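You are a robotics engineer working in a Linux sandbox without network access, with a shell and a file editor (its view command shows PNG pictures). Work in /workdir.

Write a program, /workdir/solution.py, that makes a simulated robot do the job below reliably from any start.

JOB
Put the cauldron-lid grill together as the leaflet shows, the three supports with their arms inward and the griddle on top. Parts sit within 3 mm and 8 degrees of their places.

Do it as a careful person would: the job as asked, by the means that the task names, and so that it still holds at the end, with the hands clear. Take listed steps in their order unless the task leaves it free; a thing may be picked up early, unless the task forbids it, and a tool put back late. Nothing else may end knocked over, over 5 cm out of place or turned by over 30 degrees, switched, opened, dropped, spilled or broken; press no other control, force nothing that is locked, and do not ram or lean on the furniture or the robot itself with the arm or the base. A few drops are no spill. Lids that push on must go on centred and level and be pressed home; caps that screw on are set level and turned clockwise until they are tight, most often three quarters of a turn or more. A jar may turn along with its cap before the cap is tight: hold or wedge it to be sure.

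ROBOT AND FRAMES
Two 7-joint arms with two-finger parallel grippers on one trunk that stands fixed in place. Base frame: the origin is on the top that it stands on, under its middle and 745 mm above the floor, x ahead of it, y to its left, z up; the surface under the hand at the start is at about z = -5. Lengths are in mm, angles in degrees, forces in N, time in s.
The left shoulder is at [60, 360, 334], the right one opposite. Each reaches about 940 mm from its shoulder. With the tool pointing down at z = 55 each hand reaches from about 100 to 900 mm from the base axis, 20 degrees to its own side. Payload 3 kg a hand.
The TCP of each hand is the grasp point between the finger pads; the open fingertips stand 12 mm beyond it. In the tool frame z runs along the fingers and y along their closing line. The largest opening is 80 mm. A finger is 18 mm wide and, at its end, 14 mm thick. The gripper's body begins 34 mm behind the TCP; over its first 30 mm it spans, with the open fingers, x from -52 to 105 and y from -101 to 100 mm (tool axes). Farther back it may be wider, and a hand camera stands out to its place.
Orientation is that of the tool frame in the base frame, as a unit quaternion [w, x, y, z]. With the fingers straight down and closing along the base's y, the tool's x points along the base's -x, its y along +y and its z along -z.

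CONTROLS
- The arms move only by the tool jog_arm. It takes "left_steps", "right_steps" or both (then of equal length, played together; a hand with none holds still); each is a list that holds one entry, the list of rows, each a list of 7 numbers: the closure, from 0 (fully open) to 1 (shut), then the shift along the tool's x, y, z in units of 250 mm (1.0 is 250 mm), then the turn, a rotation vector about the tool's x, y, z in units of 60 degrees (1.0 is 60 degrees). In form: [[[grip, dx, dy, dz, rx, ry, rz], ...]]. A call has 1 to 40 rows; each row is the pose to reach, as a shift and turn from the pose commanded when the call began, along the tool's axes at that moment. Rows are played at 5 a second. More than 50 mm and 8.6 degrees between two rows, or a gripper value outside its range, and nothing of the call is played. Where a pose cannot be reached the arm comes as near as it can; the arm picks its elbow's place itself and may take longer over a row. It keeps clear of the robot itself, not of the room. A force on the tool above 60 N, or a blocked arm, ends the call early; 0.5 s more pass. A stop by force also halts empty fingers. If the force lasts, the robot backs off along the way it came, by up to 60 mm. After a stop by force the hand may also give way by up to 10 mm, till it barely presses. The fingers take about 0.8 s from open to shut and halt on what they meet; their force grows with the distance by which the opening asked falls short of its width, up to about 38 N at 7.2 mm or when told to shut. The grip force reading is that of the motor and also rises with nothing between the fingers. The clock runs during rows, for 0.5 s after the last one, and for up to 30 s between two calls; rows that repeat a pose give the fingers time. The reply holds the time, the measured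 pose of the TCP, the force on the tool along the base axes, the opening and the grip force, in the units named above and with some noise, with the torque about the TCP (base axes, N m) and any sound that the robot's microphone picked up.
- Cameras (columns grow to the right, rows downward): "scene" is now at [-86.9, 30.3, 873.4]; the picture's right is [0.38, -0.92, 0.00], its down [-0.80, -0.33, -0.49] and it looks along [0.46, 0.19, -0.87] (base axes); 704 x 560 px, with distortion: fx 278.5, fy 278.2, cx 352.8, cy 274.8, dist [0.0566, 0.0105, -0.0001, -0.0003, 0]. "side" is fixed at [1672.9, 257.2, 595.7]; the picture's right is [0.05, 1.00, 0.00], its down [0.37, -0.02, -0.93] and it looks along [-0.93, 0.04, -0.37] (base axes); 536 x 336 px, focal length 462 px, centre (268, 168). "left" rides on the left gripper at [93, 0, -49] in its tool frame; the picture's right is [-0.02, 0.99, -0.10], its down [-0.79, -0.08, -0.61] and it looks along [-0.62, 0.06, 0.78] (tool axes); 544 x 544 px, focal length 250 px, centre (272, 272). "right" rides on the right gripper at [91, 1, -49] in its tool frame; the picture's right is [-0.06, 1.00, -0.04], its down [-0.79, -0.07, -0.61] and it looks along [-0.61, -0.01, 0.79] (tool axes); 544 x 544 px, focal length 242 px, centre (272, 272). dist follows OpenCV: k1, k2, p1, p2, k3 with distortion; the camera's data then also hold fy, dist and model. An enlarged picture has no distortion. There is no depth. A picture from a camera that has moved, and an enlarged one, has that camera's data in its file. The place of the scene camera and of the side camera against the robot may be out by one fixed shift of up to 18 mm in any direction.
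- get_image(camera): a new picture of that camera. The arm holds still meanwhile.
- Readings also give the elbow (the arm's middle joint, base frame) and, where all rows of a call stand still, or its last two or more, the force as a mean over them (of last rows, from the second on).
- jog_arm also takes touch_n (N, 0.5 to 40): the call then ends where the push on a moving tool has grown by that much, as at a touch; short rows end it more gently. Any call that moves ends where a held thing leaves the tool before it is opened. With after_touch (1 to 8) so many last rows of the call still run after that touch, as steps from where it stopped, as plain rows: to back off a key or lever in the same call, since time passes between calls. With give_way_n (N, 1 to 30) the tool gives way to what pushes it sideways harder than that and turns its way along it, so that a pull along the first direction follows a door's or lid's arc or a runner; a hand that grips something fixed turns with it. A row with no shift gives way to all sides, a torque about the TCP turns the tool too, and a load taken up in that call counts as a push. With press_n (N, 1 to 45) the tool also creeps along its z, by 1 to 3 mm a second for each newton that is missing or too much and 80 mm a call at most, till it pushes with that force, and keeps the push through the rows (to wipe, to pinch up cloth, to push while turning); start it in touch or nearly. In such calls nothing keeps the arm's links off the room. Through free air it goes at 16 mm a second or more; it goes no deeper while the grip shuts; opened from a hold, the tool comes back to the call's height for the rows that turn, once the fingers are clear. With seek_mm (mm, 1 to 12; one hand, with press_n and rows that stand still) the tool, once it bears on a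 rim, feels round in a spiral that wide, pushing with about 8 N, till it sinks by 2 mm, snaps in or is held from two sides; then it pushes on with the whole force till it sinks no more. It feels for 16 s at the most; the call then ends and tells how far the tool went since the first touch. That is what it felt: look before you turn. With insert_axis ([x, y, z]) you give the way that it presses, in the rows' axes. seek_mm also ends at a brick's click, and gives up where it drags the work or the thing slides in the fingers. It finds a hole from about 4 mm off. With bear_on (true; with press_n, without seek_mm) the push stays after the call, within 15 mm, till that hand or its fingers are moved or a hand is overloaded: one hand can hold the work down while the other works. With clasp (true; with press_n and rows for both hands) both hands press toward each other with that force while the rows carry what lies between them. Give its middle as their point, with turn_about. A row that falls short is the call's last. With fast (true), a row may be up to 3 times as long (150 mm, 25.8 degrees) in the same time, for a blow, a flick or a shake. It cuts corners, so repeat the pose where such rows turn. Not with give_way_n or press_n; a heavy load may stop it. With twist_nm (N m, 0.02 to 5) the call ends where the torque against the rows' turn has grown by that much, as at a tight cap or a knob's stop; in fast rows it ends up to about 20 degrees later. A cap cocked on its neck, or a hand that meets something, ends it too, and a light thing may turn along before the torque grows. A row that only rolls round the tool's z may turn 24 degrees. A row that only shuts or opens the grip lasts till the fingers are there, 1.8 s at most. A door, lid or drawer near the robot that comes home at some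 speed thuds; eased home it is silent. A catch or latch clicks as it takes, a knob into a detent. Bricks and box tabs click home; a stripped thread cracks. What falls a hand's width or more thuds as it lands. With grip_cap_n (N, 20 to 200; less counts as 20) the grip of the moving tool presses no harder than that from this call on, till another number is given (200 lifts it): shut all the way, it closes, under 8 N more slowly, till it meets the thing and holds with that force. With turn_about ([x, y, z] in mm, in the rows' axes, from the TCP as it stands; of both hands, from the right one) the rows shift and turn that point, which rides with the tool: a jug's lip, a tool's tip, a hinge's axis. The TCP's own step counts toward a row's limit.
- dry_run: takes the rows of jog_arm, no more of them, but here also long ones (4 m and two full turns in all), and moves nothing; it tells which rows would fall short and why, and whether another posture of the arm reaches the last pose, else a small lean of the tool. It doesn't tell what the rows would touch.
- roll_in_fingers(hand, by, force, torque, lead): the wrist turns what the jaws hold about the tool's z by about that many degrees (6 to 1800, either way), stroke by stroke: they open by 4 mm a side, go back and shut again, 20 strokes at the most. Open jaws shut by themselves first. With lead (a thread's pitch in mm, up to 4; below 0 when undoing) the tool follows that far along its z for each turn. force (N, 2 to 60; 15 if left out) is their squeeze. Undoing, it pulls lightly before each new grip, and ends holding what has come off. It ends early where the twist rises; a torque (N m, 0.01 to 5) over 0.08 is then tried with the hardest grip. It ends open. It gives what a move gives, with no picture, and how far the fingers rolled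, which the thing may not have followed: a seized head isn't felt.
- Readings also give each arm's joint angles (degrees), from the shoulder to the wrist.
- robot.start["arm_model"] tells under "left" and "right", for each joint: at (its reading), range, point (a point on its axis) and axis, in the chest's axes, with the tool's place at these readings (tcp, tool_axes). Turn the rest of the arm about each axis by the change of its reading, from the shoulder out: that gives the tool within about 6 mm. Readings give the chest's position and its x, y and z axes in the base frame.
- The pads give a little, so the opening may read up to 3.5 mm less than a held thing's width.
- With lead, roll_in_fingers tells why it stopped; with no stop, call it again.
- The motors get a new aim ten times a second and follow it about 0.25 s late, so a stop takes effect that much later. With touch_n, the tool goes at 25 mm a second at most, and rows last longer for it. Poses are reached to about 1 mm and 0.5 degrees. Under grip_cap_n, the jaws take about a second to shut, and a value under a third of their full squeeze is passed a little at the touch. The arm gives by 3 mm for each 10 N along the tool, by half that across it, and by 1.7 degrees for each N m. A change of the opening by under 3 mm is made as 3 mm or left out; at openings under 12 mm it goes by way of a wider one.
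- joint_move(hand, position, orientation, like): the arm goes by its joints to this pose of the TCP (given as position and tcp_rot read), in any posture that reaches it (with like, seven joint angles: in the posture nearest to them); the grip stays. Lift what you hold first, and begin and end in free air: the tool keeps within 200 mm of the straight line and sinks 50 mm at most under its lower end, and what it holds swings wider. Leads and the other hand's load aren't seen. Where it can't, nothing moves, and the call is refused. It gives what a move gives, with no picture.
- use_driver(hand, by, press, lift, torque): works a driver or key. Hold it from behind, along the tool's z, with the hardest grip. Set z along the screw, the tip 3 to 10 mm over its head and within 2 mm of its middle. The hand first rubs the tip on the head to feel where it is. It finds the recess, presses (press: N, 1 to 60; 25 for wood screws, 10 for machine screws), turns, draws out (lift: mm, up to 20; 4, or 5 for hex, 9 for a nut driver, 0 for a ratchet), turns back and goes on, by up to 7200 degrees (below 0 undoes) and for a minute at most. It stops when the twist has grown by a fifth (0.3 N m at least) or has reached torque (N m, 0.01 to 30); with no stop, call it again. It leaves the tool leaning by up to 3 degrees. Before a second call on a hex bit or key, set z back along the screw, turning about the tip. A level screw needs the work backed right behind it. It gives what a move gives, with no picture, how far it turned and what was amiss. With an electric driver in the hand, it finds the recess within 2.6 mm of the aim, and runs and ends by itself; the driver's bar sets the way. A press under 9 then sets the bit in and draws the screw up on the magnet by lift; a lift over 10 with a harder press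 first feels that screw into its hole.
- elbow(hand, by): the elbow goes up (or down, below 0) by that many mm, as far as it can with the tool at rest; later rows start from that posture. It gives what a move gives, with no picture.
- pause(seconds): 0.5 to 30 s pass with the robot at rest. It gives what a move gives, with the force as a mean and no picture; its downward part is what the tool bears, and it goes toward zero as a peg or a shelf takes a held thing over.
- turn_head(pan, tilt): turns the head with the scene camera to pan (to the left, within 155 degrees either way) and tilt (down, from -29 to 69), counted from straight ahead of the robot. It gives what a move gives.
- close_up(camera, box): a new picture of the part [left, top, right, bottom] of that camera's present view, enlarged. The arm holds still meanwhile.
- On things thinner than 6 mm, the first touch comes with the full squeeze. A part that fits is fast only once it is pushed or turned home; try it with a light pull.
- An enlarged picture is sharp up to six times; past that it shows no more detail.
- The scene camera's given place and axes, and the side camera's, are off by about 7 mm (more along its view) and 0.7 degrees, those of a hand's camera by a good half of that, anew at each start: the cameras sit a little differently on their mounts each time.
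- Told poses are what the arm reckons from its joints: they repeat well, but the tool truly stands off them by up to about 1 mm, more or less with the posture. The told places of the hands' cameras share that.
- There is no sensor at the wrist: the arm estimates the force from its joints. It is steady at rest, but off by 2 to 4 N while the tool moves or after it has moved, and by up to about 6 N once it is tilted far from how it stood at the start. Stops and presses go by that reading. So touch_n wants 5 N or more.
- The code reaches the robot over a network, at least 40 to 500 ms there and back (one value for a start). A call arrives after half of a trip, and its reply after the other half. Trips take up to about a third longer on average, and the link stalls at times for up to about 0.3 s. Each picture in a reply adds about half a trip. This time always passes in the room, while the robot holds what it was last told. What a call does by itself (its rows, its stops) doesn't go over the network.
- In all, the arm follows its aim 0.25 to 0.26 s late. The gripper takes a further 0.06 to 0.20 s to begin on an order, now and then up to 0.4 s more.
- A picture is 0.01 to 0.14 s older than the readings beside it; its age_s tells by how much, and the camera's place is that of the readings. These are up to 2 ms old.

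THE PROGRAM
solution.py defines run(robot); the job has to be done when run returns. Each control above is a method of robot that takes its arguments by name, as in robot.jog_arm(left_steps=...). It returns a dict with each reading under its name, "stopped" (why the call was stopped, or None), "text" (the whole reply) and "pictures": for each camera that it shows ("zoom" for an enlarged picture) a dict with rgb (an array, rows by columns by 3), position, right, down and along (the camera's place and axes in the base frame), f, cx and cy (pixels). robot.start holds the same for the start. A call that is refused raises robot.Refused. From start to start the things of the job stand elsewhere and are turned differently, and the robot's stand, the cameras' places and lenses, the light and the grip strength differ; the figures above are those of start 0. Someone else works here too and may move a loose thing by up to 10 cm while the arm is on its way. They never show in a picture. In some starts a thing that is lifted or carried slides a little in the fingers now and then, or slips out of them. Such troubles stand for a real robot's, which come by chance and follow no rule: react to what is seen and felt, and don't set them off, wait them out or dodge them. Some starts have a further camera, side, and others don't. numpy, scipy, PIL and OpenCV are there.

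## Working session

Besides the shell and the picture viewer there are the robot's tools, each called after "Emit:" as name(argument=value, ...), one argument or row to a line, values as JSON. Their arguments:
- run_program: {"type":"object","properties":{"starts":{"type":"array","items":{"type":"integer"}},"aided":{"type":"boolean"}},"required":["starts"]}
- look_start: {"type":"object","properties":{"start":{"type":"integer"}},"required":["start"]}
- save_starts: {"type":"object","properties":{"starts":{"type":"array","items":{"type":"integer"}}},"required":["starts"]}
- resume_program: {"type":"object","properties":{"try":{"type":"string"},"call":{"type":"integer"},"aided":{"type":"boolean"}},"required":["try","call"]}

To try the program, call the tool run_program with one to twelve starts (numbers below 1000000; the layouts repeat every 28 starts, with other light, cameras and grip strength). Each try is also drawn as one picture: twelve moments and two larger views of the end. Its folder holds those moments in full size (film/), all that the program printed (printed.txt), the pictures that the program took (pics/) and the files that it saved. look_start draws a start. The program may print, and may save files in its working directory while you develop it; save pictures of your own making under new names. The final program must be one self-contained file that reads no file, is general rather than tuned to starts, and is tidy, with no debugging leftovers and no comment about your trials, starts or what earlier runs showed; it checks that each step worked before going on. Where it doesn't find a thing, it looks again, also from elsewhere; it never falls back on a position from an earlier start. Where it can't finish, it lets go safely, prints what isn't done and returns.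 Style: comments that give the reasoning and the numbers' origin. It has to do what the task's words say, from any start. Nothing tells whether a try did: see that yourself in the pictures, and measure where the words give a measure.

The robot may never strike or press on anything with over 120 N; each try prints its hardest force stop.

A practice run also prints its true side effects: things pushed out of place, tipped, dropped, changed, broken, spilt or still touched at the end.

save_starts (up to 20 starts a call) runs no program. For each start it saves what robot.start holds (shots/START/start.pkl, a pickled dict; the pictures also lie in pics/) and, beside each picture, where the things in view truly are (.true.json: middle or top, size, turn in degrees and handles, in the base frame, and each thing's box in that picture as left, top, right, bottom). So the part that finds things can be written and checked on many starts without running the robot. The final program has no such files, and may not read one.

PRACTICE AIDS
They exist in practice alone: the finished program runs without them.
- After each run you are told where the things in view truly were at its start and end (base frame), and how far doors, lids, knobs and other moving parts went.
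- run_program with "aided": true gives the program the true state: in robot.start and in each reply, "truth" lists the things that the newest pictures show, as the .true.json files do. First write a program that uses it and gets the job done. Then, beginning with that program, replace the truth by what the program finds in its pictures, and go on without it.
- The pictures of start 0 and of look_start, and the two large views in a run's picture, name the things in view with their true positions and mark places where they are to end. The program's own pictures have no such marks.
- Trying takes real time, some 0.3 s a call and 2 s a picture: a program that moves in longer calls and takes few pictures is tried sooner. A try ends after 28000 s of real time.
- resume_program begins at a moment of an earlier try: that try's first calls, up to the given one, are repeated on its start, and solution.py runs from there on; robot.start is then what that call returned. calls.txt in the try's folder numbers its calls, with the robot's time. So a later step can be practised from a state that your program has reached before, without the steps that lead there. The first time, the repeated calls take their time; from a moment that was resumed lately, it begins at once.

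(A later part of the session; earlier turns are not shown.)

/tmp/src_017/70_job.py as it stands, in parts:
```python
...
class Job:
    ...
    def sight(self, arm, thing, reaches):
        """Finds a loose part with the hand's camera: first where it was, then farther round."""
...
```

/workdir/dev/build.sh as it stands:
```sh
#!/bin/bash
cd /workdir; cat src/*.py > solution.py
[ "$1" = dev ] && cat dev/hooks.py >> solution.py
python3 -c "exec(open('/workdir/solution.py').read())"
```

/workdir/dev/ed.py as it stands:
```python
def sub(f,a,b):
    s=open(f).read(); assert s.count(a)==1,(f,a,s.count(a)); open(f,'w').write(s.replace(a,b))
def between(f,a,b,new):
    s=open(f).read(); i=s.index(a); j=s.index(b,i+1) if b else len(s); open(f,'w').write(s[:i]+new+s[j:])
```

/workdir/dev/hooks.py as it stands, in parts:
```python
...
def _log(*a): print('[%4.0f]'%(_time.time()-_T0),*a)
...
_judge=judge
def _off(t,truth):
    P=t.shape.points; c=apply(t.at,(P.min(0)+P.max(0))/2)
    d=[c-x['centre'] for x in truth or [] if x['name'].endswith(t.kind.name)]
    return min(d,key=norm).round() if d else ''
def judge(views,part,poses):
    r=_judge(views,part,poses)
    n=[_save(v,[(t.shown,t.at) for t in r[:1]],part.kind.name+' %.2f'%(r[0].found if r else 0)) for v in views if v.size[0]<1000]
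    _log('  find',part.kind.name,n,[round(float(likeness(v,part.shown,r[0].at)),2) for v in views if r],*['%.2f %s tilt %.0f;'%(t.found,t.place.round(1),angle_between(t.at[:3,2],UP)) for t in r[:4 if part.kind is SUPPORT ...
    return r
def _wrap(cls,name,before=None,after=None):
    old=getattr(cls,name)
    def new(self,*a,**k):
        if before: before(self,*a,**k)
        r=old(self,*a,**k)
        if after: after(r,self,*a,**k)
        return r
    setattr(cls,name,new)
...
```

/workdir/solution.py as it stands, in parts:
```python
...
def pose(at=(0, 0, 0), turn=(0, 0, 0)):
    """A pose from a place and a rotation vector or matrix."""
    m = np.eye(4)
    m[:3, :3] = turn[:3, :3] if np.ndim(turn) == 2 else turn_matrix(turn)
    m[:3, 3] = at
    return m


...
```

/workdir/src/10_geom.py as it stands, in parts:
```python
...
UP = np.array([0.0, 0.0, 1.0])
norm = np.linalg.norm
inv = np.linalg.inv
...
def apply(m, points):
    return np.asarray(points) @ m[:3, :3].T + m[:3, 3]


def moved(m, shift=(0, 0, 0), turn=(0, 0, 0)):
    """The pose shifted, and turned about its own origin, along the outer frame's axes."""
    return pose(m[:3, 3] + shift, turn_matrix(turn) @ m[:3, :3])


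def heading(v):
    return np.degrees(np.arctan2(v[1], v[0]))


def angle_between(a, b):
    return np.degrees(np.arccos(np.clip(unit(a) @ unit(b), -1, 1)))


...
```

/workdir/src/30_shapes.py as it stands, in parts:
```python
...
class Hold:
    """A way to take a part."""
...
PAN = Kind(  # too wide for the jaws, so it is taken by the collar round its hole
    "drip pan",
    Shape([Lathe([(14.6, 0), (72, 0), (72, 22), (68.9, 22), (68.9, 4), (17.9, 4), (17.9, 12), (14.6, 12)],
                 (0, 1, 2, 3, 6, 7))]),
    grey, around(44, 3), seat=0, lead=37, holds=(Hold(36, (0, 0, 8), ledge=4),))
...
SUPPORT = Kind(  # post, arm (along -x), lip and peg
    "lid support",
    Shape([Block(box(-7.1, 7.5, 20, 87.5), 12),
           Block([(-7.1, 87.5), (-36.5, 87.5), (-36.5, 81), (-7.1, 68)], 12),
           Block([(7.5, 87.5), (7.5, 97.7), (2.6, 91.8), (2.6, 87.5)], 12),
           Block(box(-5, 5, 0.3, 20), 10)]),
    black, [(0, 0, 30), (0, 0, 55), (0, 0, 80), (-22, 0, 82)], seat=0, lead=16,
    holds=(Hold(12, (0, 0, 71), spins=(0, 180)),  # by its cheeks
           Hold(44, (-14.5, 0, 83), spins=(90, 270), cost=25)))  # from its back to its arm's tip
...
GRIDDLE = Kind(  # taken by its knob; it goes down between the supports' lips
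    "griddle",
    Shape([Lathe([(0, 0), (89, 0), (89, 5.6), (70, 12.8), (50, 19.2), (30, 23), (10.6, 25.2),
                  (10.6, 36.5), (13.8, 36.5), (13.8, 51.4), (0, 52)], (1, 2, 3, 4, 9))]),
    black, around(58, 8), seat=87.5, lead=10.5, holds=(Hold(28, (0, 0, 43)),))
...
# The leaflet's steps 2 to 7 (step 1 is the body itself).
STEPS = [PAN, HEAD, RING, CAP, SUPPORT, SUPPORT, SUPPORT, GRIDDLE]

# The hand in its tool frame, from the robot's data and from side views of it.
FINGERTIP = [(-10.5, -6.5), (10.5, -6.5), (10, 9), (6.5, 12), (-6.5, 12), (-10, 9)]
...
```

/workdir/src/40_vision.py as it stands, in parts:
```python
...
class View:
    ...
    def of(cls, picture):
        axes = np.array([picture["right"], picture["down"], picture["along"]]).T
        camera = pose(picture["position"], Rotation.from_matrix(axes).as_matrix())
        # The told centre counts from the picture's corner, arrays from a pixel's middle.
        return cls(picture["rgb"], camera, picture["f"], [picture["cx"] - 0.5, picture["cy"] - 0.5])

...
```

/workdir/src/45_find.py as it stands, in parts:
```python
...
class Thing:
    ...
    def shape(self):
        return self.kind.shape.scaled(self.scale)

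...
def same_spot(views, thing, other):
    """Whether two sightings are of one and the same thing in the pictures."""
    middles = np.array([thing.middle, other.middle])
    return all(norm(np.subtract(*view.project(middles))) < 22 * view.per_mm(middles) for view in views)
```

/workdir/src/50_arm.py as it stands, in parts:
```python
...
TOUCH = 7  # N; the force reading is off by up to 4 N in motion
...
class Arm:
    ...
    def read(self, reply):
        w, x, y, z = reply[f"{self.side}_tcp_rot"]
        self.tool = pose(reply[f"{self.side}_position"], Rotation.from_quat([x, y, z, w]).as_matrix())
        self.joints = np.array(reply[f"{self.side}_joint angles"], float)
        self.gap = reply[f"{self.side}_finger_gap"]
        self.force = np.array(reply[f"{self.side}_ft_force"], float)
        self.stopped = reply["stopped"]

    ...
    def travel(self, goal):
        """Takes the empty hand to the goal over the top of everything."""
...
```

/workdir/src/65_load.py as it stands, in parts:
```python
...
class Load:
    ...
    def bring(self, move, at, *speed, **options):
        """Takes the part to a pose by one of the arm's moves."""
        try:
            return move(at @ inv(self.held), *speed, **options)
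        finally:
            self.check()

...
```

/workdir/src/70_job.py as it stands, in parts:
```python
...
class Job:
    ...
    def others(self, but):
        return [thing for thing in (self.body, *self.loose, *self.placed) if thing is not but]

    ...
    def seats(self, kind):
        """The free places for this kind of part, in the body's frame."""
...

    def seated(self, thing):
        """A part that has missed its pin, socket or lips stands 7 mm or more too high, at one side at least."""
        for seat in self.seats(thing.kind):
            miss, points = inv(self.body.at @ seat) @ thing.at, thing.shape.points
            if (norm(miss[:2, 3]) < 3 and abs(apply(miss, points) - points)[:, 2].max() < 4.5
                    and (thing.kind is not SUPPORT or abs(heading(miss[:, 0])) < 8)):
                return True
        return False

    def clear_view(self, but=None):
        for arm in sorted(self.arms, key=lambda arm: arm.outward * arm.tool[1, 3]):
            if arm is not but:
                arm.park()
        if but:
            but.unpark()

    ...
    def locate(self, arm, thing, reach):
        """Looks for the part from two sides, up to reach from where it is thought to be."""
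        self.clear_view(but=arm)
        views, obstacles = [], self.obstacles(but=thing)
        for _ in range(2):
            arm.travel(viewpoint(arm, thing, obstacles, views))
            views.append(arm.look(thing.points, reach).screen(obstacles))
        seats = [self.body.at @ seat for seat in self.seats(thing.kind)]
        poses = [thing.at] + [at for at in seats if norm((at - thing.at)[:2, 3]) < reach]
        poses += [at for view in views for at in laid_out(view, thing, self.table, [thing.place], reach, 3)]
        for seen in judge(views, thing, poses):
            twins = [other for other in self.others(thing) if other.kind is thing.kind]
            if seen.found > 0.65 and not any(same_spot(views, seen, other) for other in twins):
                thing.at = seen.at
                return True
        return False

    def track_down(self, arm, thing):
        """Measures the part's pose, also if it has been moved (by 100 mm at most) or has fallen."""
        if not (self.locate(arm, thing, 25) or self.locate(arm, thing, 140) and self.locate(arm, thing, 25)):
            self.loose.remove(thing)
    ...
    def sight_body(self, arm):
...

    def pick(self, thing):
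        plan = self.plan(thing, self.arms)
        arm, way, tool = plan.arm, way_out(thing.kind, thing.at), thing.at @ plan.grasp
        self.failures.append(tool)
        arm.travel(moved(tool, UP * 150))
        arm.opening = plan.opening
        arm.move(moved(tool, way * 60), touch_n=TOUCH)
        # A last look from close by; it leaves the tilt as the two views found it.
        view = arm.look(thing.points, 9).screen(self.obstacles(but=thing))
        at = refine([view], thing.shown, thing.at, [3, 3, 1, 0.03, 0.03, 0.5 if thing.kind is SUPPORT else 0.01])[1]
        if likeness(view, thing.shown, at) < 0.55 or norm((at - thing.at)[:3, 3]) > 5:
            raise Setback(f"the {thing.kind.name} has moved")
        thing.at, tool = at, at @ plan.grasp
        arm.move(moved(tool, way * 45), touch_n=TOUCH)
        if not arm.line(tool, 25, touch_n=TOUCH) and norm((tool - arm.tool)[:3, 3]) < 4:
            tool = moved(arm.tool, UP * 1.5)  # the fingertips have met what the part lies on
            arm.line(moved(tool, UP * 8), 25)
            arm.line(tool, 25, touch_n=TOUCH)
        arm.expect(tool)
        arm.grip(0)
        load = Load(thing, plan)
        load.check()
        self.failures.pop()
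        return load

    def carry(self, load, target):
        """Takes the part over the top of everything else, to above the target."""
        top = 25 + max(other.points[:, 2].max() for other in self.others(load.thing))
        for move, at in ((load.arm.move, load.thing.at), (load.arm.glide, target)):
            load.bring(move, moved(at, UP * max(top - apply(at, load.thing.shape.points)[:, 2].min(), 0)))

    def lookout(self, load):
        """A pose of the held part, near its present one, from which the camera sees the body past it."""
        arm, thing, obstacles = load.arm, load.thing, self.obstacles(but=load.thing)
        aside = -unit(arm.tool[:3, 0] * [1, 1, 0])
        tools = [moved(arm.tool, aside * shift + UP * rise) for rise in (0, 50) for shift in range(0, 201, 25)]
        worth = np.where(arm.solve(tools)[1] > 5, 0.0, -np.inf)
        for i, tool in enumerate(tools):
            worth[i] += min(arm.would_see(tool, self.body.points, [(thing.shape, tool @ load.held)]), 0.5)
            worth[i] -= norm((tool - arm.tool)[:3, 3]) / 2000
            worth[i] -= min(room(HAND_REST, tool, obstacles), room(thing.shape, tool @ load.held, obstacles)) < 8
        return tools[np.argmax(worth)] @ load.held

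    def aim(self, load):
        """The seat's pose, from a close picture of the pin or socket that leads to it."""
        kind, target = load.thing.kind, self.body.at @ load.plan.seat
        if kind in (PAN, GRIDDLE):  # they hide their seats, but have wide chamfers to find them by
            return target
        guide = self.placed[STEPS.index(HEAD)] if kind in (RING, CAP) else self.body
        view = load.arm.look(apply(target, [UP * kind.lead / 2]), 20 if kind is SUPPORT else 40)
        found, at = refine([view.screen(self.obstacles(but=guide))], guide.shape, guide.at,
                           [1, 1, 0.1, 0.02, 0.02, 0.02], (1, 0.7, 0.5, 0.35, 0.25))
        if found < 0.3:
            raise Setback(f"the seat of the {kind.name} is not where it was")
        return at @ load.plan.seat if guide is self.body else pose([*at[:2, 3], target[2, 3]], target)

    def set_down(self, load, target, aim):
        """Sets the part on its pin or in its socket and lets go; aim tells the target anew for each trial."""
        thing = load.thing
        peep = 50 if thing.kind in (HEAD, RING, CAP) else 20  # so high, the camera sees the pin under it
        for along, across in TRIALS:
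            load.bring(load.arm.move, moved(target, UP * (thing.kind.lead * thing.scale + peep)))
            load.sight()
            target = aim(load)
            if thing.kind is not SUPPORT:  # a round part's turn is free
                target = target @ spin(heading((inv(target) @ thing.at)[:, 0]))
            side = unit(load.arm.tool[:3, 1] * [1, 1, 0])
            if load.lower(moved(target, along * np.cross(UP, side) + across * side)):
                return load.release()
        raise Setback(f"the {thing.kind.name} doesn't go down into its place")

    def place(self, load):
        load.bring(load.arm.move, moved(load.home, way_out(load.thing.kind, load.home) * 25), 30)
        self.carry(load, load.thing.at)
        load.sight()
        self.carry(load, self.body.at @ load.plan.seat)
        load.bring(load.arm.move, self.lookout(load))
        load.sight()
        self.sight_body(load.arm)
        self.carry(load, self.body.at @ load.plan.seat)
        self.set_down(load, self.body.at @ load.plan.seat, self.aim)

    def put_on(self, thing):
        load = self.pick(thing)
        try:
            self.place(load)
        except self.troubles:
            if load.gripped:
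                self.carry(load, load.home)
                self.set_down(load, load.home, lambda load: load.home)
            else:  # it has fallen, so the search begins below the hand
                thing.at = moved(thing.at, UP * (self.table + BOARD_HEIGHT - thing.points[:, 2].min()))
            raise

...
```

View /tmp/m.png

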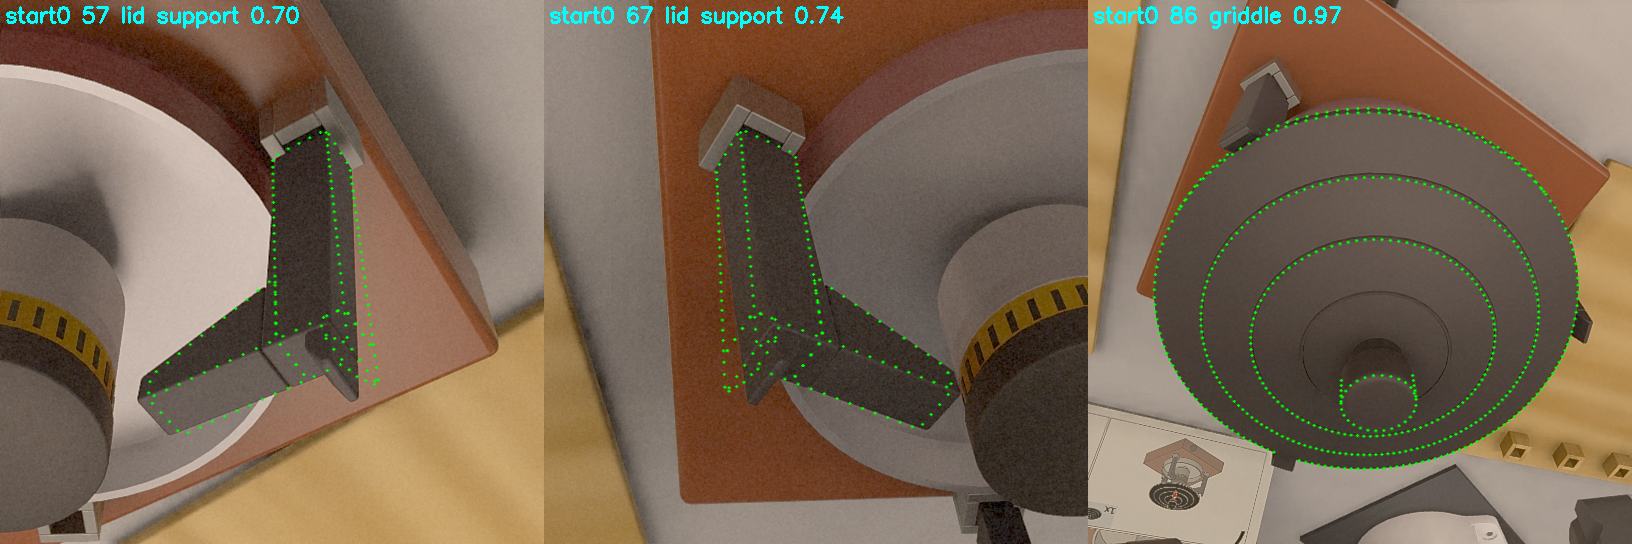

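```bash
cd /workdir && cat > /tmp/e.py <<'EOF'
exec(open('dev/ed.py').read())
f='src/70_job.py'
between(f,'    def lookout(self, load):','    def aim(self, load):','')
sub(f,'''        for seen in judge(views, thing, poses):
            twins = [other for other in self.others(thing) if other.kind is thing.kind]
            if seen.found > 0.65 and not any(same_spot(views, seen, other) for other in twins):
                thing.at = seen.at
                return True
        return False
''','''        twins = [other for other in self.others(thing) if other.kind is thing.kind]
        for seen in judge(views, thing, poses):
            if seen.found > 0.3 and not any(same_spot(views, seen, other) for other in twins):
                seen = polish(views, seen)
                if seen.found > 0.65:
                    thing.at = seen.at
                    return True
        return False
''')
sub(f,'''        load.bring(load.arm.move, self.lookout(load))
        load.sight()
        self.sight_body(load.arm)
        self.carry(load, self.body.at @ load.plan.seat)
''','''        load.sight()
        if load.thing.kind not in WIDE:
            self.sight_body(load.arm)
        self.carry(load, self.body.at @ load.plan.seat)
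''')
sub(f,'''    def pick(self, thing):
        plan = self.plan(thing, self.arms)
''','''    def pick(self, thing, plan):
''')
sub(f,'''        load = self.pick(thing)
''','''        plan = self.plan(thing, self.arms)
        if thing.kind in WIDE:
            plan.arm.travel(moved(self.body.at @ plan.seat @ plan.grasp, UP * 110))
            self.sight_body(plan.arm)
        load = self.pick(thing, plan)
''')
sub(f,'''        if kind in (PAN, GRIDDLE):  # they hide their seats, but have wide chamfers to find them by
''','''        if kind in WIDE:
''')
sub(f,'''moved(target, UP * (thing.kind.lead * thing.scale + peep)))''','''moved(target, UP * (thing.kind.lead * thing.scale + peep)), touch_n=TOUCH)''')
between(f,'    def seated(self','    def clear_view','''    def seated(self, thing):
        """A part that has missed its pin, socket or lips stands 7 mm or more too high, at one side at least."""
        # Pins and sockets leave no play to speak of. The griddle has some, so it is held
        # to the 3 mm that are allowed less the error of the measurement.
        play = 1.8 if thing.kind is GRIDDLE else 3.5
        for seat in self.seats(thing.kind):
            miss, points = inv(self.body.at @ seat) @ thing.at, thing.shape.points
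            if (norm(miss[:2, 3]) < play and abs(apply(miss, points) - points)[:, 2].max() < 5.5
                    and (thing.kind is not SUPPORT or abs(heading(miss[:, 0])) < 8)):
                return True
        return False

''')
sub('src/30_shapes.py','''SUPPORT, SUPPORT, SUPPORT, GRIDDLE]
''','''SUPPORT, SUPPORT, SUPPORT, GRIDDLE]
WIDE = (PAN, GRIDDLE)  # in the hand, these hide the body from the hand's camera
''')
sub('dev/hooks.py','''    r=_judge(views,part,poses)
''','''    r=_judge(views,part,poses)
    if _sys._getframe(1).f_code.co_name=='polish': return r
''')
sub('dev/hooks.py','''def _wrap(cls''','''_polish=polish
def polish(views,t):
    r=_polish(views,t)
    if r is not t: _log('  polished %.2f -> %.2f'%(t.found,r.found),r.place.round(1),'tilt %.0f'%angle_between(r.at[:3,2],UP),'off',_off(r,getattr(views[-1],'truth',None)))
    return r
def _wrap(cls''')
EOF
python3 /tmp/e.py; dev/build.sh dev; cat > dev/show.sh <<'EOF'
#!/bin/bash
# show.sh RUN : short digest of all starts of a run
for d in /workdir/runs/$1_start*; do echo "== $(basename $d)"; grep -v '^$' $d/printed.txt | grep -E "${2:-SETBACK|lowered False|seated False|END|grill is|Not put|TOUCH|Error|left the tool|Trying}" | cut -c1-${3:-190}; done
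EOF
chmod +x dev/show.sh
```

```text
(no output)
```

Emit:
run_program(
  starts=[1,3,4,9,10,11,17,22],
  aided=true,
)

```text
start 1: the program ran to its end; ended at 781 s after 493 calls; force stops 0; side effects: none; picture: runs/020_start1/film.png
truly, at the start (base frame, mm): grill body middle [437.0, 155.0, 36.0], turned 132.0 degrees; drip pan middle [217.0, -18.0, 14.0], turned 55.0 degrees; burner head middle [651.0, 257.0, 29.0], turned -95.0 degrees; flame ring middle [732.0, 369.0, 11.0], turned 112.0 degrees; burner cap middle [465.0, 369.0, 11.0], turned 65.0 degrees; lid support middle [109.0, 57.0, 51.0], turned 132.0 degrees; lid support middle [149.0, 93.0, 51.0], turned 132.0 degrees; lid support middle [188.0, 130.0, 51.0], turned 132.0 degrees; cauldron lid griddle middle [580.0, 428.0, 30.0], turned -23.0 degrees; grill leaflet middle [389.0, 578.0, 122.0], turned 38.0 degrees; burner parts board middle [605.0, 353.0, -1.0], turned 43.0 degrees
truly, at the end (base frame, mm): grill body middle [438.0, 155.0, 36.0], turned 132.0 degrees; drip pan middle [435.0, 152.0, 53.0], turned 96.0 degrees; burner head middle [434.0, 153.0, 82.0], turned -110.0 degrees; flame ring middle [434.0, 153.0, 94.0], turned 81.0 degrees; burner cap middle [434.0, 153.0, 107.0], turned 32.0 degrees; lid support middle [503.0, 129.0, 90.0], turned -18.0 degrees; lid support middle [382.0, 104.0, 90.0], turned -138.0 degrees; lid support middle [420.0, 222.0, 90.0], turned 102.0 degrees; cauldron lid griddle middle [435.0, 152.0, 154.0], turned -55.0 degrees

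start 3: the program ran to its end; ended at 876 s after 483 calls; force stops 0; side effects: none; picture: runs/020_start3/film.png
truly, at the start (base frame, mm): grill body middle [427.0, 157.0, 40.0], turned 30.0 degrees; drip pan middle [254.0, -55.0, 17.0], turned 14.0 degrees; burner head middle [593.0, 190.0, 31.0], turned 2.0 degrees; flame ring middle [501.0, 350.0, 12.0], turned 74.0 degrees; burner cap middle [695.0, 267.0, 12.0], turned -147.0 degrees; lid support middle [104.0, 108.0, 56.0], turned 122.0 degrees; lid support middle [153.0, 138.0, 56.0], turned 122.0 degrees; lid support middle [201.0, 168.0, 56.0], turned 122.0 degrees; cauldron lid griddle middle [684.0, 426.0, 32.0], turned -179.0 degrees; grill leaflet middle [450.0, 546.0, 124.0], turned 31.0 degrees; burner parts board middle [646.0, 325.0, 0.0], turned 29.0 degrees
truly, at the end (base frame, mm): grill body middle [427.0, 157.0, 40.0], turned 30.0 degrees; drip pan middle [426.0, 161.0, 59.0], turned 43.0 degrees; burner head middle [425.0, 161.0, 90.0], turned -13.0 degrees; flame ring middle [426.0, 161.0, 102.0], turned 43.0 degrees; burner cap middle [425.0, 162.0, 116.0], turned -163.0 degrees; lid support middle [388.0, 227.0, 98.0], turned 120.0 degrees; lid support middle [386.0, 95.0, 98.0], turned -120.0 degrees; lid support middle [501.0, 161.0, 98.0], turned 0.0 degrees; cauldron lid griddle middle [425.0, 161.0, 166.0], turned 151.0 degrees

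start 4: the program ran to its end; ended at 721 s after 468 calls; force stops 0; side effects: none; picture: runs/020_start4/film.png
truly, at the start (base frame, mm): grill body middle [473.0, -114.0, 39.0], turned -11.0 degrees; drip pan middle [181.0, -127.0, 15.0], turned -50.0 degrees; burner head middle [628.0, -279.0, 29.0], turned -54.0 degrees; flame ring middle [714.0, -258.0, 9.0], turned 30.0 degrees; burner cap middle [815.0, -301.0, 9.0], turned -9.0 degrees; lid support middle [179.0, 65.0, 55.0], turned 74.0 degrees; lid support middle [236.0, 49.0, 55.0], turned 74.0 degrees; lid support middle [293.0, 33.0, 55.0], turned 74.0 degrees; cauldron lid griddle middle [828.0, -131.0, 30.0], turned 50.0 degrees; grill leaflet middle [762.0, 133.0, 127.0], turned -14.0 degrees; burner parts board middle [721.0, -173.0, -3.0], turned -11.0 degrees
truly, at the end (base frame, mm): grill body middle [473.0, -114.0, 39.0], turned -11.0 degrees; drip pan middle [474.0, -109.0, 58.0], turned -18.0 degrees; burner head middle [473.0, -109.0, 91.0], turned -35.0 degrees; flame ring middle [473.0, -109.0, 103.0], turned 41.0 degrees; burner cap middle [474.0, -109.0, 117.0], turned 9.0 degrees; lid support middle [399.0, -135.0, 99.0], turned -161.0 degrees; lid support middle [533.0, -161.0, 99.0], turned -41.0 degrees; lid support middle [488.0, -31.0, 99.0], turned 79.0 degrees; cauldron lid griddle middle [473.0, -108.0, 169.0], turned 69.0 degrees

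start 9: the program ran to its end; ended at 876 s after 507 calls; force stops 0; side effects: none; picture: runs/020_start9/film.png
truly, at the start (base frame, mm): grill body middle [426.0, -124.0, 33.0], turned -14.0 degrees; drip pan middle [148.0, -42.0, 11.0], turned 83.0 degrees; burner head middle [553.0, -235.0, 25.0], turned -14.0 degrees; flame ring middle [744.0, -301.0, 8.0], turned -173.0 degrees; burner cap middle [675.0, -276.0, 8.0], turned 2.0 degrees; lid support middle [199.0, 69.0, 47.0], turned 73.0 degrees; lid support middle [248.0, 54.0, 47.0], turned 73.0 degrees; lid support middle [298.0, 39.0, 47.0], turned 73.0 degrees; cauldron lid griddle middle [723.0, -76.0, 26.0], turned 48.0 degrees; grill leaflet middle [741.0, 124.0, 116.0], turned -14.0 degrees; burner parts board middle [698.0, -153.0, -3.0], turned -17.0 degrees; grill parts board middle [224.0, -26.0, 4.0], turned -17.0 degrees
truly, at the end (base frame, mm): grill body middle [426.0, -124.0, 33.0], turned -14.0 degrees; drip pan middle [426.0, -121.0, 49.0], turned 98.0 degrees; burner head middle [426.0, -120.0, 77.0], turned 3.0 degrees; flame ring middle [426.0, -120.0, 88.0], turned -157.0 degrees; burner cap middle [426.0, -120.0, 101.0], turned 32.0 degrees; lid support middle [360.0, -139.0, 85.0], turned -164.0 degrees; lid support middle [476.0, -168.0, 85.0], turned -44.0 degrees; lid support middle [443.0, -53.0, 85.0], turned 76.0 degrees; cauldron lid griddle middle [426.0, -120.0, 146.0], turned 63.0 degrees

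start 10: the program ran to its end; ended at 809 s after 504 calls; force stops 0; side effects: none; picture: runs/020_start10/film.png
truly, at the start (base frame, mm): grill body middle [368.0, -289.0, 38.0], turned -42.0 degrees; drip pan middle [155.0, -35.0, 16.0], turned 71.0 degrees; burner head middle [588.0, -149.0, 27.0], turned -138.0 degrees; flame ring middle [559.0, -316.0, 13.0], turned 164.0 degrees; burner cap middle [670.0, -501.0, 13.0], turned -151.0 degrees; lid support middle [236.0, 68.0, 52.0], turned 56.0 degrees; lid support middle [280.0, 39.0, 52.0], turned 56.0 degrees; lid support middle [323.0, 10.0, 52.0], turned 56.0 degrees; cauldron lid griddle middle [714.0, -292.0, 31.0], turned -108.0 degrees; burner parts board middle [629.0, -336.0, 2.0], turned -31.0 degrees; grill leaflet middle [767.0, -92.0, 127.0], turned -35.0 degrees; grill parts board middle [233.0, -31.0, 9.0], turned -34.0 degrees
truly, at the end (base frame, mm): grill body middle [368.0, -289.0, 38.0], turned -42.0 degrees; drip pan middle [371.0, -285.0, 54.0], turned 89.0 degrees; burner head middle [371.0, -286.0, 83.0], turned -156.0 degrees; flame ring middle [370.0, -285.0, 94.0], turned 168.0 degrees; burner cap middle [371.0, -286.0, 106.0], turned -133.0 degrees; lid support middle [393.0, -351.0, 90.0], turned -72.0 degrees; lid support middle [302.0, -271.0, 90.0], turned 168.0 degrees; lid support middle [417.0, -235.0, 90.0], turned 48.0 degrees; cauldron lid griddle middle [370.0, -286.0, 152.0], turned -118.0 degrees

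start 11: the program ran to its end; ended at 731 s after 469 calls; force stops 0; side effects: none; picture: runs/020_start11/film.png
truly, at the start (base frame, mm): grill body middle [485.0, -139.0, 33.0], turned -5.0 degrees; drip pan middle [190.0, -106.0, 10.0], turned 173.0 degrees; burner head middle [660.0, -204.0, 25.0], turned 155.0 degrees; flame ring middle [678.0, -99.0, 8.0], turned 85.0 degrees; burner cap middle [722.0, 16.0, 8.0], turned 171.0 degrees; lid support middle [272.0, 106.0, 47.0], turned 65.0 degrees; lid support middle [319.0, 84.0, 47.0], turned 65.0 degrees; lid support middle [366.0, 61.0, 47.0], turned 65.0 degrees; cauldron lid griddle middle [843.0, -100.0, 26.0], turned 20.0 degrees; grill leaflet middle [802.0, 161.0, 125.0], turned -9.0 degrees; grill parts board middle [283.0, 8.0, 4.0], turned -25.0 degrees
truly, at the end (base frame, mm): grill body middle [485.0, -139.0, 33.0], turned -5.0 degrees; drip pan middle [486.0, -135.0, 49.0], turned -147.0 degrees; burner head middle [485.0, -135.0, 78.0], turned 165.0 degrees; flame ring middle [485.0, -135.0, 88.0], turned 95.0 degrees; burner cap middle [485.0, -136.0, 101.0], turned 166.0 degrees; lid support middle [423.0, -164.0, 85.0], turned -155.0 degrees; lid support middle [542.0, -175.0, 85.0], turned -35.0 degrees; lid support middle [491.0, -66.0, 85.0], turned 85.0 degrees; cauldron lid griddle middle [486.0, -135.0, 147.0], turned 30.0 degrees

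start 17: the program ran to its end; ended at 760 s after 496 calls; force stops 0; side effects: none; picture: runs/020_start17/film.png
truly, at the start (base frame, mm): grill body middle [523.0, 100.0, 37.0], turned 3.0 degrees; drip pan middle [253.0, -44.0, 15.0], turned -127.0 degrees; burner head middle [593.0, 275.0, 24.0], turned 54.0 degrees; flame ring middle [758.0, 62.0, 11.0], turned -61.0 degrees; burner cap middle [850.0, 94.0, 12.0], turned 127.0 degrees; lid support middle [159.0, 151.0, 51.0], turned 105.0 degrees; lid support middle [210.0, 164.0, 51.0], turned 105.0 degrees; lid support middle [261.0, 178.0, 51.0], turned 105.0 degrees; cauldron lid griddle middle [817.0, 255.0, 30.0], turned -116.0 degrees; grill leaflet middle [654.0, 457.0, 118.0], turned 16.0 degrees
truly, at the end (base frame, mm): grill body middle [523.0, 100.0, 37.0], turned 3.0 degrees; drip pan middle [522.0, 104.0, 53.0], turned -85.0 degrees; burner head middle [522.0, 103.0, 82.0], turned 40.0 degrees; flame ring middle [522.0, 103.0, 93.0], turned -73.0 degrees; burner cap middle [522.0, 103.0, 106.0], turned 115.0 degrees; lid support middle [585.0, 72.0, 90.0], turned -27.0 degrees; lid support middle [463.0, 64.0, 90.0], turned -147.0 degrees; lid support middle [518.0, 174.0, 90.0], turned 93.0 degrees; cauldron lid griddle middle [522.0, 103.0, 153.0], turned -142.0 degrees

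start 22: the program ran to its end; ended at 720 s after 470 calls; force stops 0; side effects: none; picture: runs/020_start22/film.png
truly, at the start (base frame, mm): grill body middle [510.0, 120.0, 37.0], turned -174.0 degrees; drip pan middle [798.0, 253.0, 13.0], turned 157.0 degrees; burner head middle [289.0, 161.0, 27.0], turned 54.0 degrees; flame ring middle [214.0, 158.0, 8.0], turned 99.0 degrees; burner cap middle [145.0, 94.0, 8.0], turned -141.0 degrees; lid support middle [871.0, 90.0, 53.0], turned -80.0 degrees; lid support middle [813.0, 79.0, 53.0], turned -80.0 degrees; lid support middle [756.0, 68.0, 53.0], turned -80.0 degrees; cauldron lid griddle middle [257.0, -10.0, 28.0], turned 176.0 degrees; grill leaflet middle [419.0, -205.0, 113.0], turned -164.0 degrees
truly, at the end (base frame, mm): grill body middle [510.0, 120.0, 37.0], turned -174.0 degrees; drip pan middle [510.0, 116.0, 56.0], turned 133.0 degrees; burner head middle [511.0, 116.0, 87.0], turned 30.0 degrees; flame ring middle [511.0, 115.0, 100.0], turned 75.0 degrees; burner cap middle [510.0, 115.0, 114.0], turned 180.0 degrees; lid support middle [573.0, 161.0, 96.0], turned 36.0 degrees; lid support middle [439.0, 147.0, 96.0], turned 156.0 degrees; lid support middle [518.0, 38.0, 96.0], turned -84.0 degrees; cauldron lid griddle middle [510.0, 115.0, 165.0], turned -148.0 degrees
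```

```bash
cd /workdir; dev/show.sh 020; dev/show.sh 020 'held .* first 0.[0-5]|polished|seated .*yaw.*zzz' 150 | grep -v griddle
```

```text
== 020_start1
[ 314]     l n14 ->[435.6 153.5  59.2] err [ 0.  -0.1  1. ] rot 0.1 gap 34.2 F [ 0. -1.  1.] T stopped in row 14 (left hand): TOUCH 
[ 429]     l n5 ->[732.9 370.7  42.8] err [ 0.3 -0.1 -0.1] rot 0.2 gap 0.0 F [ 1.  0. -1.]  stopped in row 5 (left hand): the held thing left the tool 
[ 429] SETBACK the left hand did not arrive (stopped in row 5 (left hand): the held thing left the tool; the commanded pose is now the measured one)
[ 429] SETBACK the flame ring is not in the fingers
Trying again: the flame ring is not in the fingers.
The grill is together.
[ 860] END cpu 108
== 020_start10
[ 814]     r n6 ->[ 714.3 -292.9  208.1] err [  0.    0.  -52.1] rot 0.2 gap 0.0 F [-0. -0. -1.]  stopped in row 4 (right hand): the held thing left the tool 
[ 814] SETBACK the right hand did not arrive (stopped in row 4 (right hand): the held thing left the tool; the commanded pose is now the measured one)
[ 814] SETBACK the griddle is not in the fingers
Trying again: the griddle is not in the fingers.
The grill is together.
[ 907] END cpu 121
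== 020_start11
[ 734]     r n5 ->[ 411.2 -170.3  108.6] err [-0.3  0.1  0.4] rot 0.3 gap 11.5 F [-0. -2.  1.] T stopped in row 5 (right hand): TOUCH 
The grill is together.
[ 834] END cpu 107
== 020_start17
[ 279]     l n5 ->[253.6 -42.9  46. ] err [-0.2  0.   0.4] rot 0.0 gap 0.0 F [ 1.  1. -2.]  stopped in row 5 (left hand): the held thing left the tool 
[ 279] SETBACK the left hand did not arrive (stopped in row 5 (left hand): the held thing left the tool; the commanded pose is now the measured one)
[ 279] SETBACK the drip pan is not in the fingers
Trying again: the drip pan is not in the fingers.
The grill is together.
[ 853] END cpu 109
== 020_start22
The grill is together.
[ 829] END cpu 108
== 020_start3
[ 316]     l n15 ->[425.4 160.6  64.4] err [0.3 0.1 0.8] rot 0.3 gap 35.5 F [ 0.  0. -2.] T stopped in row 15 (left hand): TOUCH 
[ 393]     l n4 ->[426.  161.5 107.3] err [-0.2 -0.2  2.1] rot 0.2 gap 55.0 F [-0.  1. -2.] T stopped in row 4 (left hand): TOUCH 
[ 393]   lowered False [-0.1 -0.3 20. ]
[ 567]     l n2 ->[425.9 160.8 121.5] err [-0.4  0.2  0.7] rot 0.4 gap 58.9 F [ 1. -0. -2.] T stopped in row 2 (left hand): TOUCH 
[ 811]     r n5 ->[377.9  80.7 166.7] err [0.5 0.8 6. ] rot 0.3 gap 11.8 F [-1. -3.  1.] T stopped in row 4 (right hand): TOUCH 
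[ 811]   lowered False [ 0.1  0.8 18.7]
The grill is together.
[ 927] END cpu 109
== 020_start4
The grill is together.
[ 863] END cpu 114
== 020_start9
[ 385] SETBACK the burner head has moved
Trying again: the burner head has moved.
[ 477]     r n7 ->[ 425.8 -120.3   75.3] err [ 0.2 -0.2  0.1] rot 0.3 gap 49.4 F [-1. -0.  1.] T stopped in row 7 (right hand): TOUCH 
The grill is together.
[ 961] END cpu 127
== 020_start1
[ 716]   polished 0.94 -> 1.06 [368.6  93.2  45.2] tilt 4 off [-1. -1.  3.]
[ 787]   polished 0.82 -> 1.07 [516.1 124.9  44.5] tilt 4 off [-2.  0.  2.]
== 020_start10
== 020_start11
[ 672]   polished 1.09 -> 1.12 [ 554.4 -183.4   39.3] tilt 4 off [-1.  0.  0.]
== 020_start17
[ 530]   held burner cap 38 first 0.59 best 0.59 [ 0.47 -0.09 -0.79] [-0.15 -1.55  0.06]
== 020_start22
[ 621]   polished 0.93 -> 1.12 [587.4 170.7  44.5] tilt 4 off [-0. -1.  0.]
[ 758]   polished 1.06 -> 1.10 [423.6 154.   44. ] tilt 4 off [ 0. -1. -0.]
== 020_start3
[ 748]   polished 0.69 -> 1.15 [517.6 160.4  47.8] tilt 4 off [-0. -1.  1.]
[ 781]   held lid support 66 first 0.15 best 0.79 [-0.25  0.15 25.02] [-0.14 -0.    0.03]
[ 796]   held lid support 67 first 0.48 best 0.76 [ 0.33 -0.03  5.15] [ 0.07 -3.2  -0.13]
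[ 838]   polished 0.98 -> 1.00 [378.2  80.5  47.5] tilt 4 off [ 1. -0.  0.]
== 020_start4
[ 332]   polished 1.01 -> 1.04 [ 473.4 -109.5   46. ] tilt 0 off [-1. -1. -0.]
[ 772]   polished 0.77 -> 0.99 [ 384.  -138.9   44.7] tilt 4 off [ 1.  1. -2.]
[ 856]   polished 0.87 -> 0.91 [ 474.3 -106.8  138.7] tilt 0 off [ 1.  1. -3.]
== 020_start9
[ 545]   held flame ring 34 first 0.36 best 0.85 [ 0.05 -0.01  5.3 ] [-0.11 -0.24 -0.  ]
[ 706]   polished 0.89 -> 0.94 [447.6 -38.2  39.5] tilt 4 off [1. 0. 1.]
[ 782]   polished 1.10 -> 1.15 [ 486.7 -178.6   38.9] tilt 4 off [-1.  0.  0.]
```

```bash
cd /workdir && grep -v '^$' runs/020_start3/printed.txt | grep -B12 -A26 'held lid support 66' | cut -c1-170; echo; grep -v '^$' runs/020_start9/printed.txt | grep -B10 -A4 'held flame ring 34' | cut -c1-170; grep -v '^$' runs/016_start0/printed.txt | tail -40 | cut -c1-170
```

```text
[ 761]  plan lid support right cost 10.2 width 12.5 pitch -0 yaw 122 seat [-79.38 -45.83   0.  ] [   0.   -0. -150.]
[ 762]     r n5 ->[106.8  79.6 350. ] err [-0.3 -0.1  0.2] rot 0.2 gap 80.0 F [ 1. -1. -0.]   
[ 765]     r n3 ->[146.4 148.  233.1] err [ 0.4 -0.2 -0.2] rot 0.3 gap 80.0 F [ 1. -1.  0.]   
[ 765]     travel right [ 78.   1.   2. 134.   4.  42. -45.]
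[ 767]     r n4 ->[148.5 144.2 142.9] err [-0.6  0.4  0.1] rot 0.2 gap 30.1 F [1. 0. 2.] T  
[ 767]   fit pick [65] found 0.86 [ 0.16  0.73 -0.75] [-0.    0.   -0.39] like 1.37
[ 768]     r n1 ->[148.1 145.9 127.2] err [-0.1  0.  -0. ] rot 0.4 gap 30.1 F [1. 0. 2.] T  
[ 769]     r n9 ->[146.6 148.7  82.3] err [-0.2  0.3  0.2] rot 0.1 gap 30.1 F [ 0. -1.  1.] T  
[ 770]     r n1 ->[146.4 149.   82.5] err [-0.3 -0.1  0. ] rot 0.2 gap 12.5 F [-1. -1.  1.]   
[ 773]     r n5 ->[146.9 147.4 107.4] err [ 0.6 -0.1  0.3] rot 0.2 gap 12.5 F [ 0. -1. -1.]   
[ 775]     r n7 ->[147.5 147.3 251.9] err [-0.7 -0.9  0.1] rot 0.0 gap 12.2 F [-0. -1. -2.]   
[ 777]     r n2 ->[147.5 147.3 251.9] err [ 0.6  0.4 -0.6] rot 0.0 gap 12.2 F [-0. -1. -1.]   
[ 781]   held lid support 66 first 0.15 best 0.79 [-0.25  0.15 25.02] [-0.14 -0.    0.03]
[ 784]     r n2 ->[148.  147.6 276.8] err [-0.4  0.5  0.3] rot 0.1 gap 12.2 F [-2. -2. -4.]   
[ 790]     r n27 ->[378.4  80.7 276.7] err [ 0.1 -1.2  0.4] rot 0.4 gap 12.2 F [-0. -0. -1.]   
[ 796]   held lid support 67 first 0.48 best 0.76 [ 0.33 -0.03  5.15] [ 0.07 -3.2  -0.13]
[ 798]   fit sight_body [68] found 0.81 [-0.14  0.87 -0.01] [0.   0.02 0.07] 
[ 799]     r n1 ->[378.3  79.7 281.9] err [-0.  -0.2  0.2] rot 0.1 gap 12.2 F [ 0. -0. -2.]   
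[ 800]     r n2 ->[378.1  81.  281.8] err [0.  0.2 0.6] rot 0.4 gap 12.2 F [-1. -2. -1.]   
[ 804]     r n4 ->[378.1  81.  191. ] err [ 0.6 -0.2 -1.1] rot 0.3 gap 12.2 F [ 2. -2. -1.] T  
[ 805]   held lid support 69 first 0.81 best 0.81 [ 0.36  0.03 -0.26] [ 0.04 -0.04 -0.07]
[ 806]   fit aim [70] found 0.69 [ 0.05 -0.04 -0.  ] [-0.  0.  0.] 
[ 807]     r n3 ->[377.9  80.7 178.7] err [0.3 0.3 0.3] rot 0.4 gap 12.2 F [ 1. -2.  1.] T  
[ 808]     r n1 ->[377.9  80.7 174.7] err [-0.8 -0.7 -0.4] rot 0.4 gap 11.8 F [-0. -2.  0.] T  
[ 809]     r n1 ->[377.9  80.7 172.7] err [0.3 0.3 0.8] rot 0.4 gap 11.8 F [-2. -2. -0.] T  
[ 811]     r n5 ->[377.9  80.7 166.7] err [0.5 0.8 6. ] rot 0.3 gap 11.8 F [-1. -3.  1.] T stopped in row 4 (right hand): TOUCH 
[ 811]   lowered False [ 0.1  0.8 18.7]
[ 813]     r n1 ->[377.9  80.7 190.7] err [-0.  -0.5 -0.1] rot 0.5 gap 11.8 F [ 0. -2. -2.] T  
[ 814]   held lid support 71 first 0.67 best 0.67 [ 0.82 -0.01  1.82] [ 0.   -1.64 -0.05]
[ 815]   fit aim [72] found 0.70 [-0.24 -0.29  0.01] [-0.  0. -0.] 
[ 816]     r n2 ->[377.1  79.6 180.5] err [-0.4 -0.7  0.2] rot 0.3 gap 11.8 F [ 1. -2.  0.] T  
[ 817]     r n1 ->[377.1  79.6 176.5] err [-0.3  0.   0.2] rot 0.3 gap 11.8 F [ 1. -1.  0.] T  
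[ 818]     r n1 ->[377.1  79.6 174.5] err [ 0.6  0.1 -0.3] rot 0.5 gap 11.8 F [ 0. -1. -1.] T  
[ 820]     r n4 ->[377.1  79.6 168.5] err [0.4 1.  0.6] rot 0.4 gap 11.8 F [-0. -0.  0.] T  
[ 824]     r n6 ->[377.1  79.6 155.3] err [-0.3 -0.5  0.8] rot 0.4 gap 11.8 F [0. 0. 2.] T  
[ 824]   lowered True [0.1 0.1 0.3]
[ 826]     r n1 ->[376.8  79.1 156.1] err [-0.2 -0.7 -1.4] rot 0.7 gap 29.8 F [-0. -1.  1.]   
[ 827]     r n4 ->[374.9  75.2 199.6] err [-0.4 -0.1 -0.6] rot 0.0 gap 29.8 F [ 0. -0.  0.]   
[ 828]     r n4 ->[374.5  75.1 350. ] err [-0.2  0.3  0.7] rot 0.0 gap 29.8 F [ 0.  0. -0.]   

[ 528]     r n5 ->[ 744.4 -300.9  138.1] err [-0.6  0.2  0.2] rot 0.0 gap 46.7 F [-1. -1. -1.]   
[ 529]     r n2 ->[ 744.4 -300.9  138.1] err [ 0.6  0.  -0.5] rot 0.0 gap 46.7 F [-2. -0.  1.]   
[ 530]   held flame ring 31 first 0.96 best 0.96 [-0.17 -0.43 -0.01] [ 0.15 -0.28 -0.  ]
[ 531]     r n1 ->[ 745.1 -300.6  138. ] err [-0.1 -0.3 -0.3] rot 0.0 gap 46.7 F [-2. -0.  1.]   
[ 535]     r n15 ->[ 427.2 -120.3  137.9] err [-0.6 -0.4 -0.1] rot 0.2 gap 46.7 F [-1. -1. -1.]   
[ 536]   held flame ring 32 first 0.94 best 0.94 [ 0.04 -0.01 -0.04] [-0.   -0.01 -0.  ]
[ 537]   fit sight_body [33] found 0.80 [-0.45  0.17 -0.08] [ 0.01 -0.05  0.01] 
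[ 539]     r n1 ->[ 426.7 -120.5  137.8] err [ 0.1 -0.3 -0.2] rot 0.1 gap 46.7 F [-1. -1. -1.]   
[ 540]     r n2 ->[ 426.8 -120.1  137.8] err [-0.1  0.4  0.6] rot 0.2 gap 46.7 F [-1. -1. -0.]   
[ 542]     r n2 ->[ 426.8 -120.1  164.1] err [ 0.  -0.3  0.1] rot 0.3 gap 46.7 F [-1. -1. -0.] T  
[ 545]   held flame ring 34 first 0.36 best 0.85 [ 0.05 -0.01  5.3 ] [-0.11 -0.24 -0.  ]
[ 547]   fit aim [35] found 0.72 [ 0.57 -0.69 -0.03] [ 0.  0. -0.] 
[ 549]     r n8 ->[ 426.4 -120.   127.4] err [ 1.  -0.2 -1. ] rot 0.3 gap 46.7 F [-1. -1. -0.] T  
[ 550]     r n1 ->[ 426.4 -120.   123.4] err [-0.1  1.1  1. ] rot 0.7 gap 46.7 F [-1. -1. -1.] T  
[ 551]     r n1 ->[ 426.4 -120.   121.4] err [-0.4 -0.5 -0.7] rot 0.2 gap 46.7 F [-1. -0. -2.] T  
[ 466]   find lid support 48 1.34 [ 79.4 128.5   7.6] tilt 3; 0.67 [ 65.8 145.3   6.7] tilt 2;
[ 467]    dry run fails right [ 79.79 120.96  82.27] [-159.92   77.57    2.25]
[ 467]  plan lid support right cost 18.2 width 12.3 pitch 10 yaw 128 seat [-78.49 -45.32  -0.  ] [  -0.    0. -150.]
[ 468]     r n2 ->[ 79.5 125.4 234.2] err [ 0.  -0.1 -0. ] rot 0.1 gap 29.8 F [-2. -2. -0.]   
[ 469]     r n4 ->[ 79.8 122.6 144.2] err [-0.8 -0.2 -0.8] rot 0.1 gap 29.8 F [-2. -2.  2.]   
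[ 470]   find lid support 49 1.43 [ 76.  125.1   7.8] tilt 2;
[ 471]     r n1 ->[ 79.  122.4 129.4] err [ 0.4 -0.3  0. ] rot 0.4 gap 29.8 F [-1. -1.  2.]   
[ 473]     r n10 ->[ 78.8 124.4  84.4] err [-0.2 -0.1 -0.1] rot 0.1 gap 29.8 F [-0.  0.  2.] {'touch_n': 7}  
[ 474]     r n1 ->[ 78.6 124.3  84.3] err [0.5 0.3 0.2] rot 0.4 gap 12.4 F [1. 2. 2.]   
[ 477]     r n5 ->[ 79.2 123.4 109.5] err [-0.   0.3  0.1] rot 0.4 gap 12.2 F [-1. -1.  1.]   
[ 480]     r n7 ->[ 79.2 123.7 237.7] err [-0.5 -0.6  0.3] rot 0.1 gap 12.2 F [-1. -2. -0.]   
[ 488]     r n25 ->[372.9 112.3 237.6] err [ 0.3  0.8 -0.5] rot 0.4 gap 12.2 F [-1. -2. -1.]   
[ 488]     r n1 ->[373.2 113.1 237.1] err [-0.1  0.1  0. ] rot 0.0 gap 12.2 F [-1. -2. -0.]   
[ 489]   fit sight_body [50] found 0.82 [ 0.02 -0.09  0.1   0.04  0.    0.02]
[ 490]     r n1 ->[372.9 112.2 237.7] err [-0.  0.  0.] rot 0.4 gap 12.2 F [ 0. -2. -1.]   
[ 492]     r n4 ->[372.9 112.2 159.3] err [ 0.1 -0.1  0.1] rot 0.4 gap 12.2 F [-0. -2. -0.]   
[ 493]   fit sight_held [51] found 0.23 [ 1.24 -0.31  2.8   0.17  1.62  0.03]
[ 494]   fit aim [52] found 0.64 [-0.12  0.01  0.    0.   -0.   -0.  ]
[ 496]     r n2 ->[372.2 110.7 149.9] err [1.4 0.9 0.9] rot 0.5 gap 12.2 F [2. 1. 0.]   
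[ 498]     r n1 ->[372.2 110.7 145.9] err [-0.5  0.6  2.2] rot 0.2 gap 12.2 F [2. 1. 4.]   
[ 500]     r n1 ->[372.2 110.7 143.9] err [-0.1  0.3  4.2] rot 0.3 gap 12.2 F [-0.  0. 13.]   
[ 500] SETBACK the right hand did not arrive (it fell short)
the right hand did not arrive (it fell short)
[ 503]     r n1 ->[372.1 111.  148.1] err [ 0.3  0.2 -0.1] rot 0.2 gap 80.0 F [-0. -2.  1.]   
[ 503] STEP lid support
[ 504]     r n8 ->[372.4 111.2 450. ] err [-0.5  3.  -6.8] rot 1.0 gap 80.0 F [-0. -1.  1.]   
[ 517]   fit survey [53] found 0.40 [-0.3  -0.13  0.41  0.18  0.06  0.03]
[ 526]   find lid support - 1.05 [403.3 120.    5.3] tilt 3; 0.78 [545.3 192.1   5.2] tilt 3; 0.75 [412.4 285.3   5. ] tilt 3; 0.56 [280.8 237.3   4.7] tilt 2;
[ 530]   find griddle - 0.79 [591.1 473.2   5.9] tilt 1; 0.37 [474.5 207.2   0.7] tilt 3;
[ 530] survey 54 [('lid support', 1.05), ('griddle', 0.79)] leaflet True
[ 532] SETBACK neither hand can take the lid support as it lies
neither hand can take the lid support as it lies
[ 532] STEP lid support
[ 548]   fit survey [55] found 0.40 [-0.25 -0.11  0.37  0.16  0.07  0.03]
[ 556]   find lid support - 1.06 [402.8 119.7   5.5] tilt 3; 0.78 [415.  207.8   4.8] tilt 1; 0.78 [545.5 192.5   5.1] tilt 3; 0.73 [412.2 285.2   5. ] tilt 3;
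[ 561]   find griddle - 0.79 [592.3 475.1   5.1] tilt 2; 0.41 [477.6 210.    0.6] tilt 4;
[ 561] survey 56 [('lid support', 1.06), ('griddle', 0.79)] leaflet True
[ 563] SETBACK neither hand can take the lid support as it lies
neither hand can take the lid support as it lies
[ 563] END
```

```bash
cd /workdir && cat > /tmp/e.py <<'EOF'
exec(open('dev/ed.py').read())
sub('src/30_shapes.py','Hold(12, (0, 0, 71), spins=(0, 180)),  # by its cheeks','Hold(12, (0, 0, 67.5), spins=(0, 180)),  # by its cheeks, as deep as the palm allows')
EOF
python3 /tmp/e.py; cat > dev/x_lean.py <<'EOF'
def _lean(load):
    if load.thing.kind is SUPPORT:
        load.bring(load.arm.line, load.thing.at@pose([0,0,0.7],[0,-1.8,0]), 10); _log('LEANED')
_wrap(Load,'release',before=_lean)
EOF
dev/build.sh dev; cat dev/x_lean.py >> solution.py
```

```text
(no output)
```

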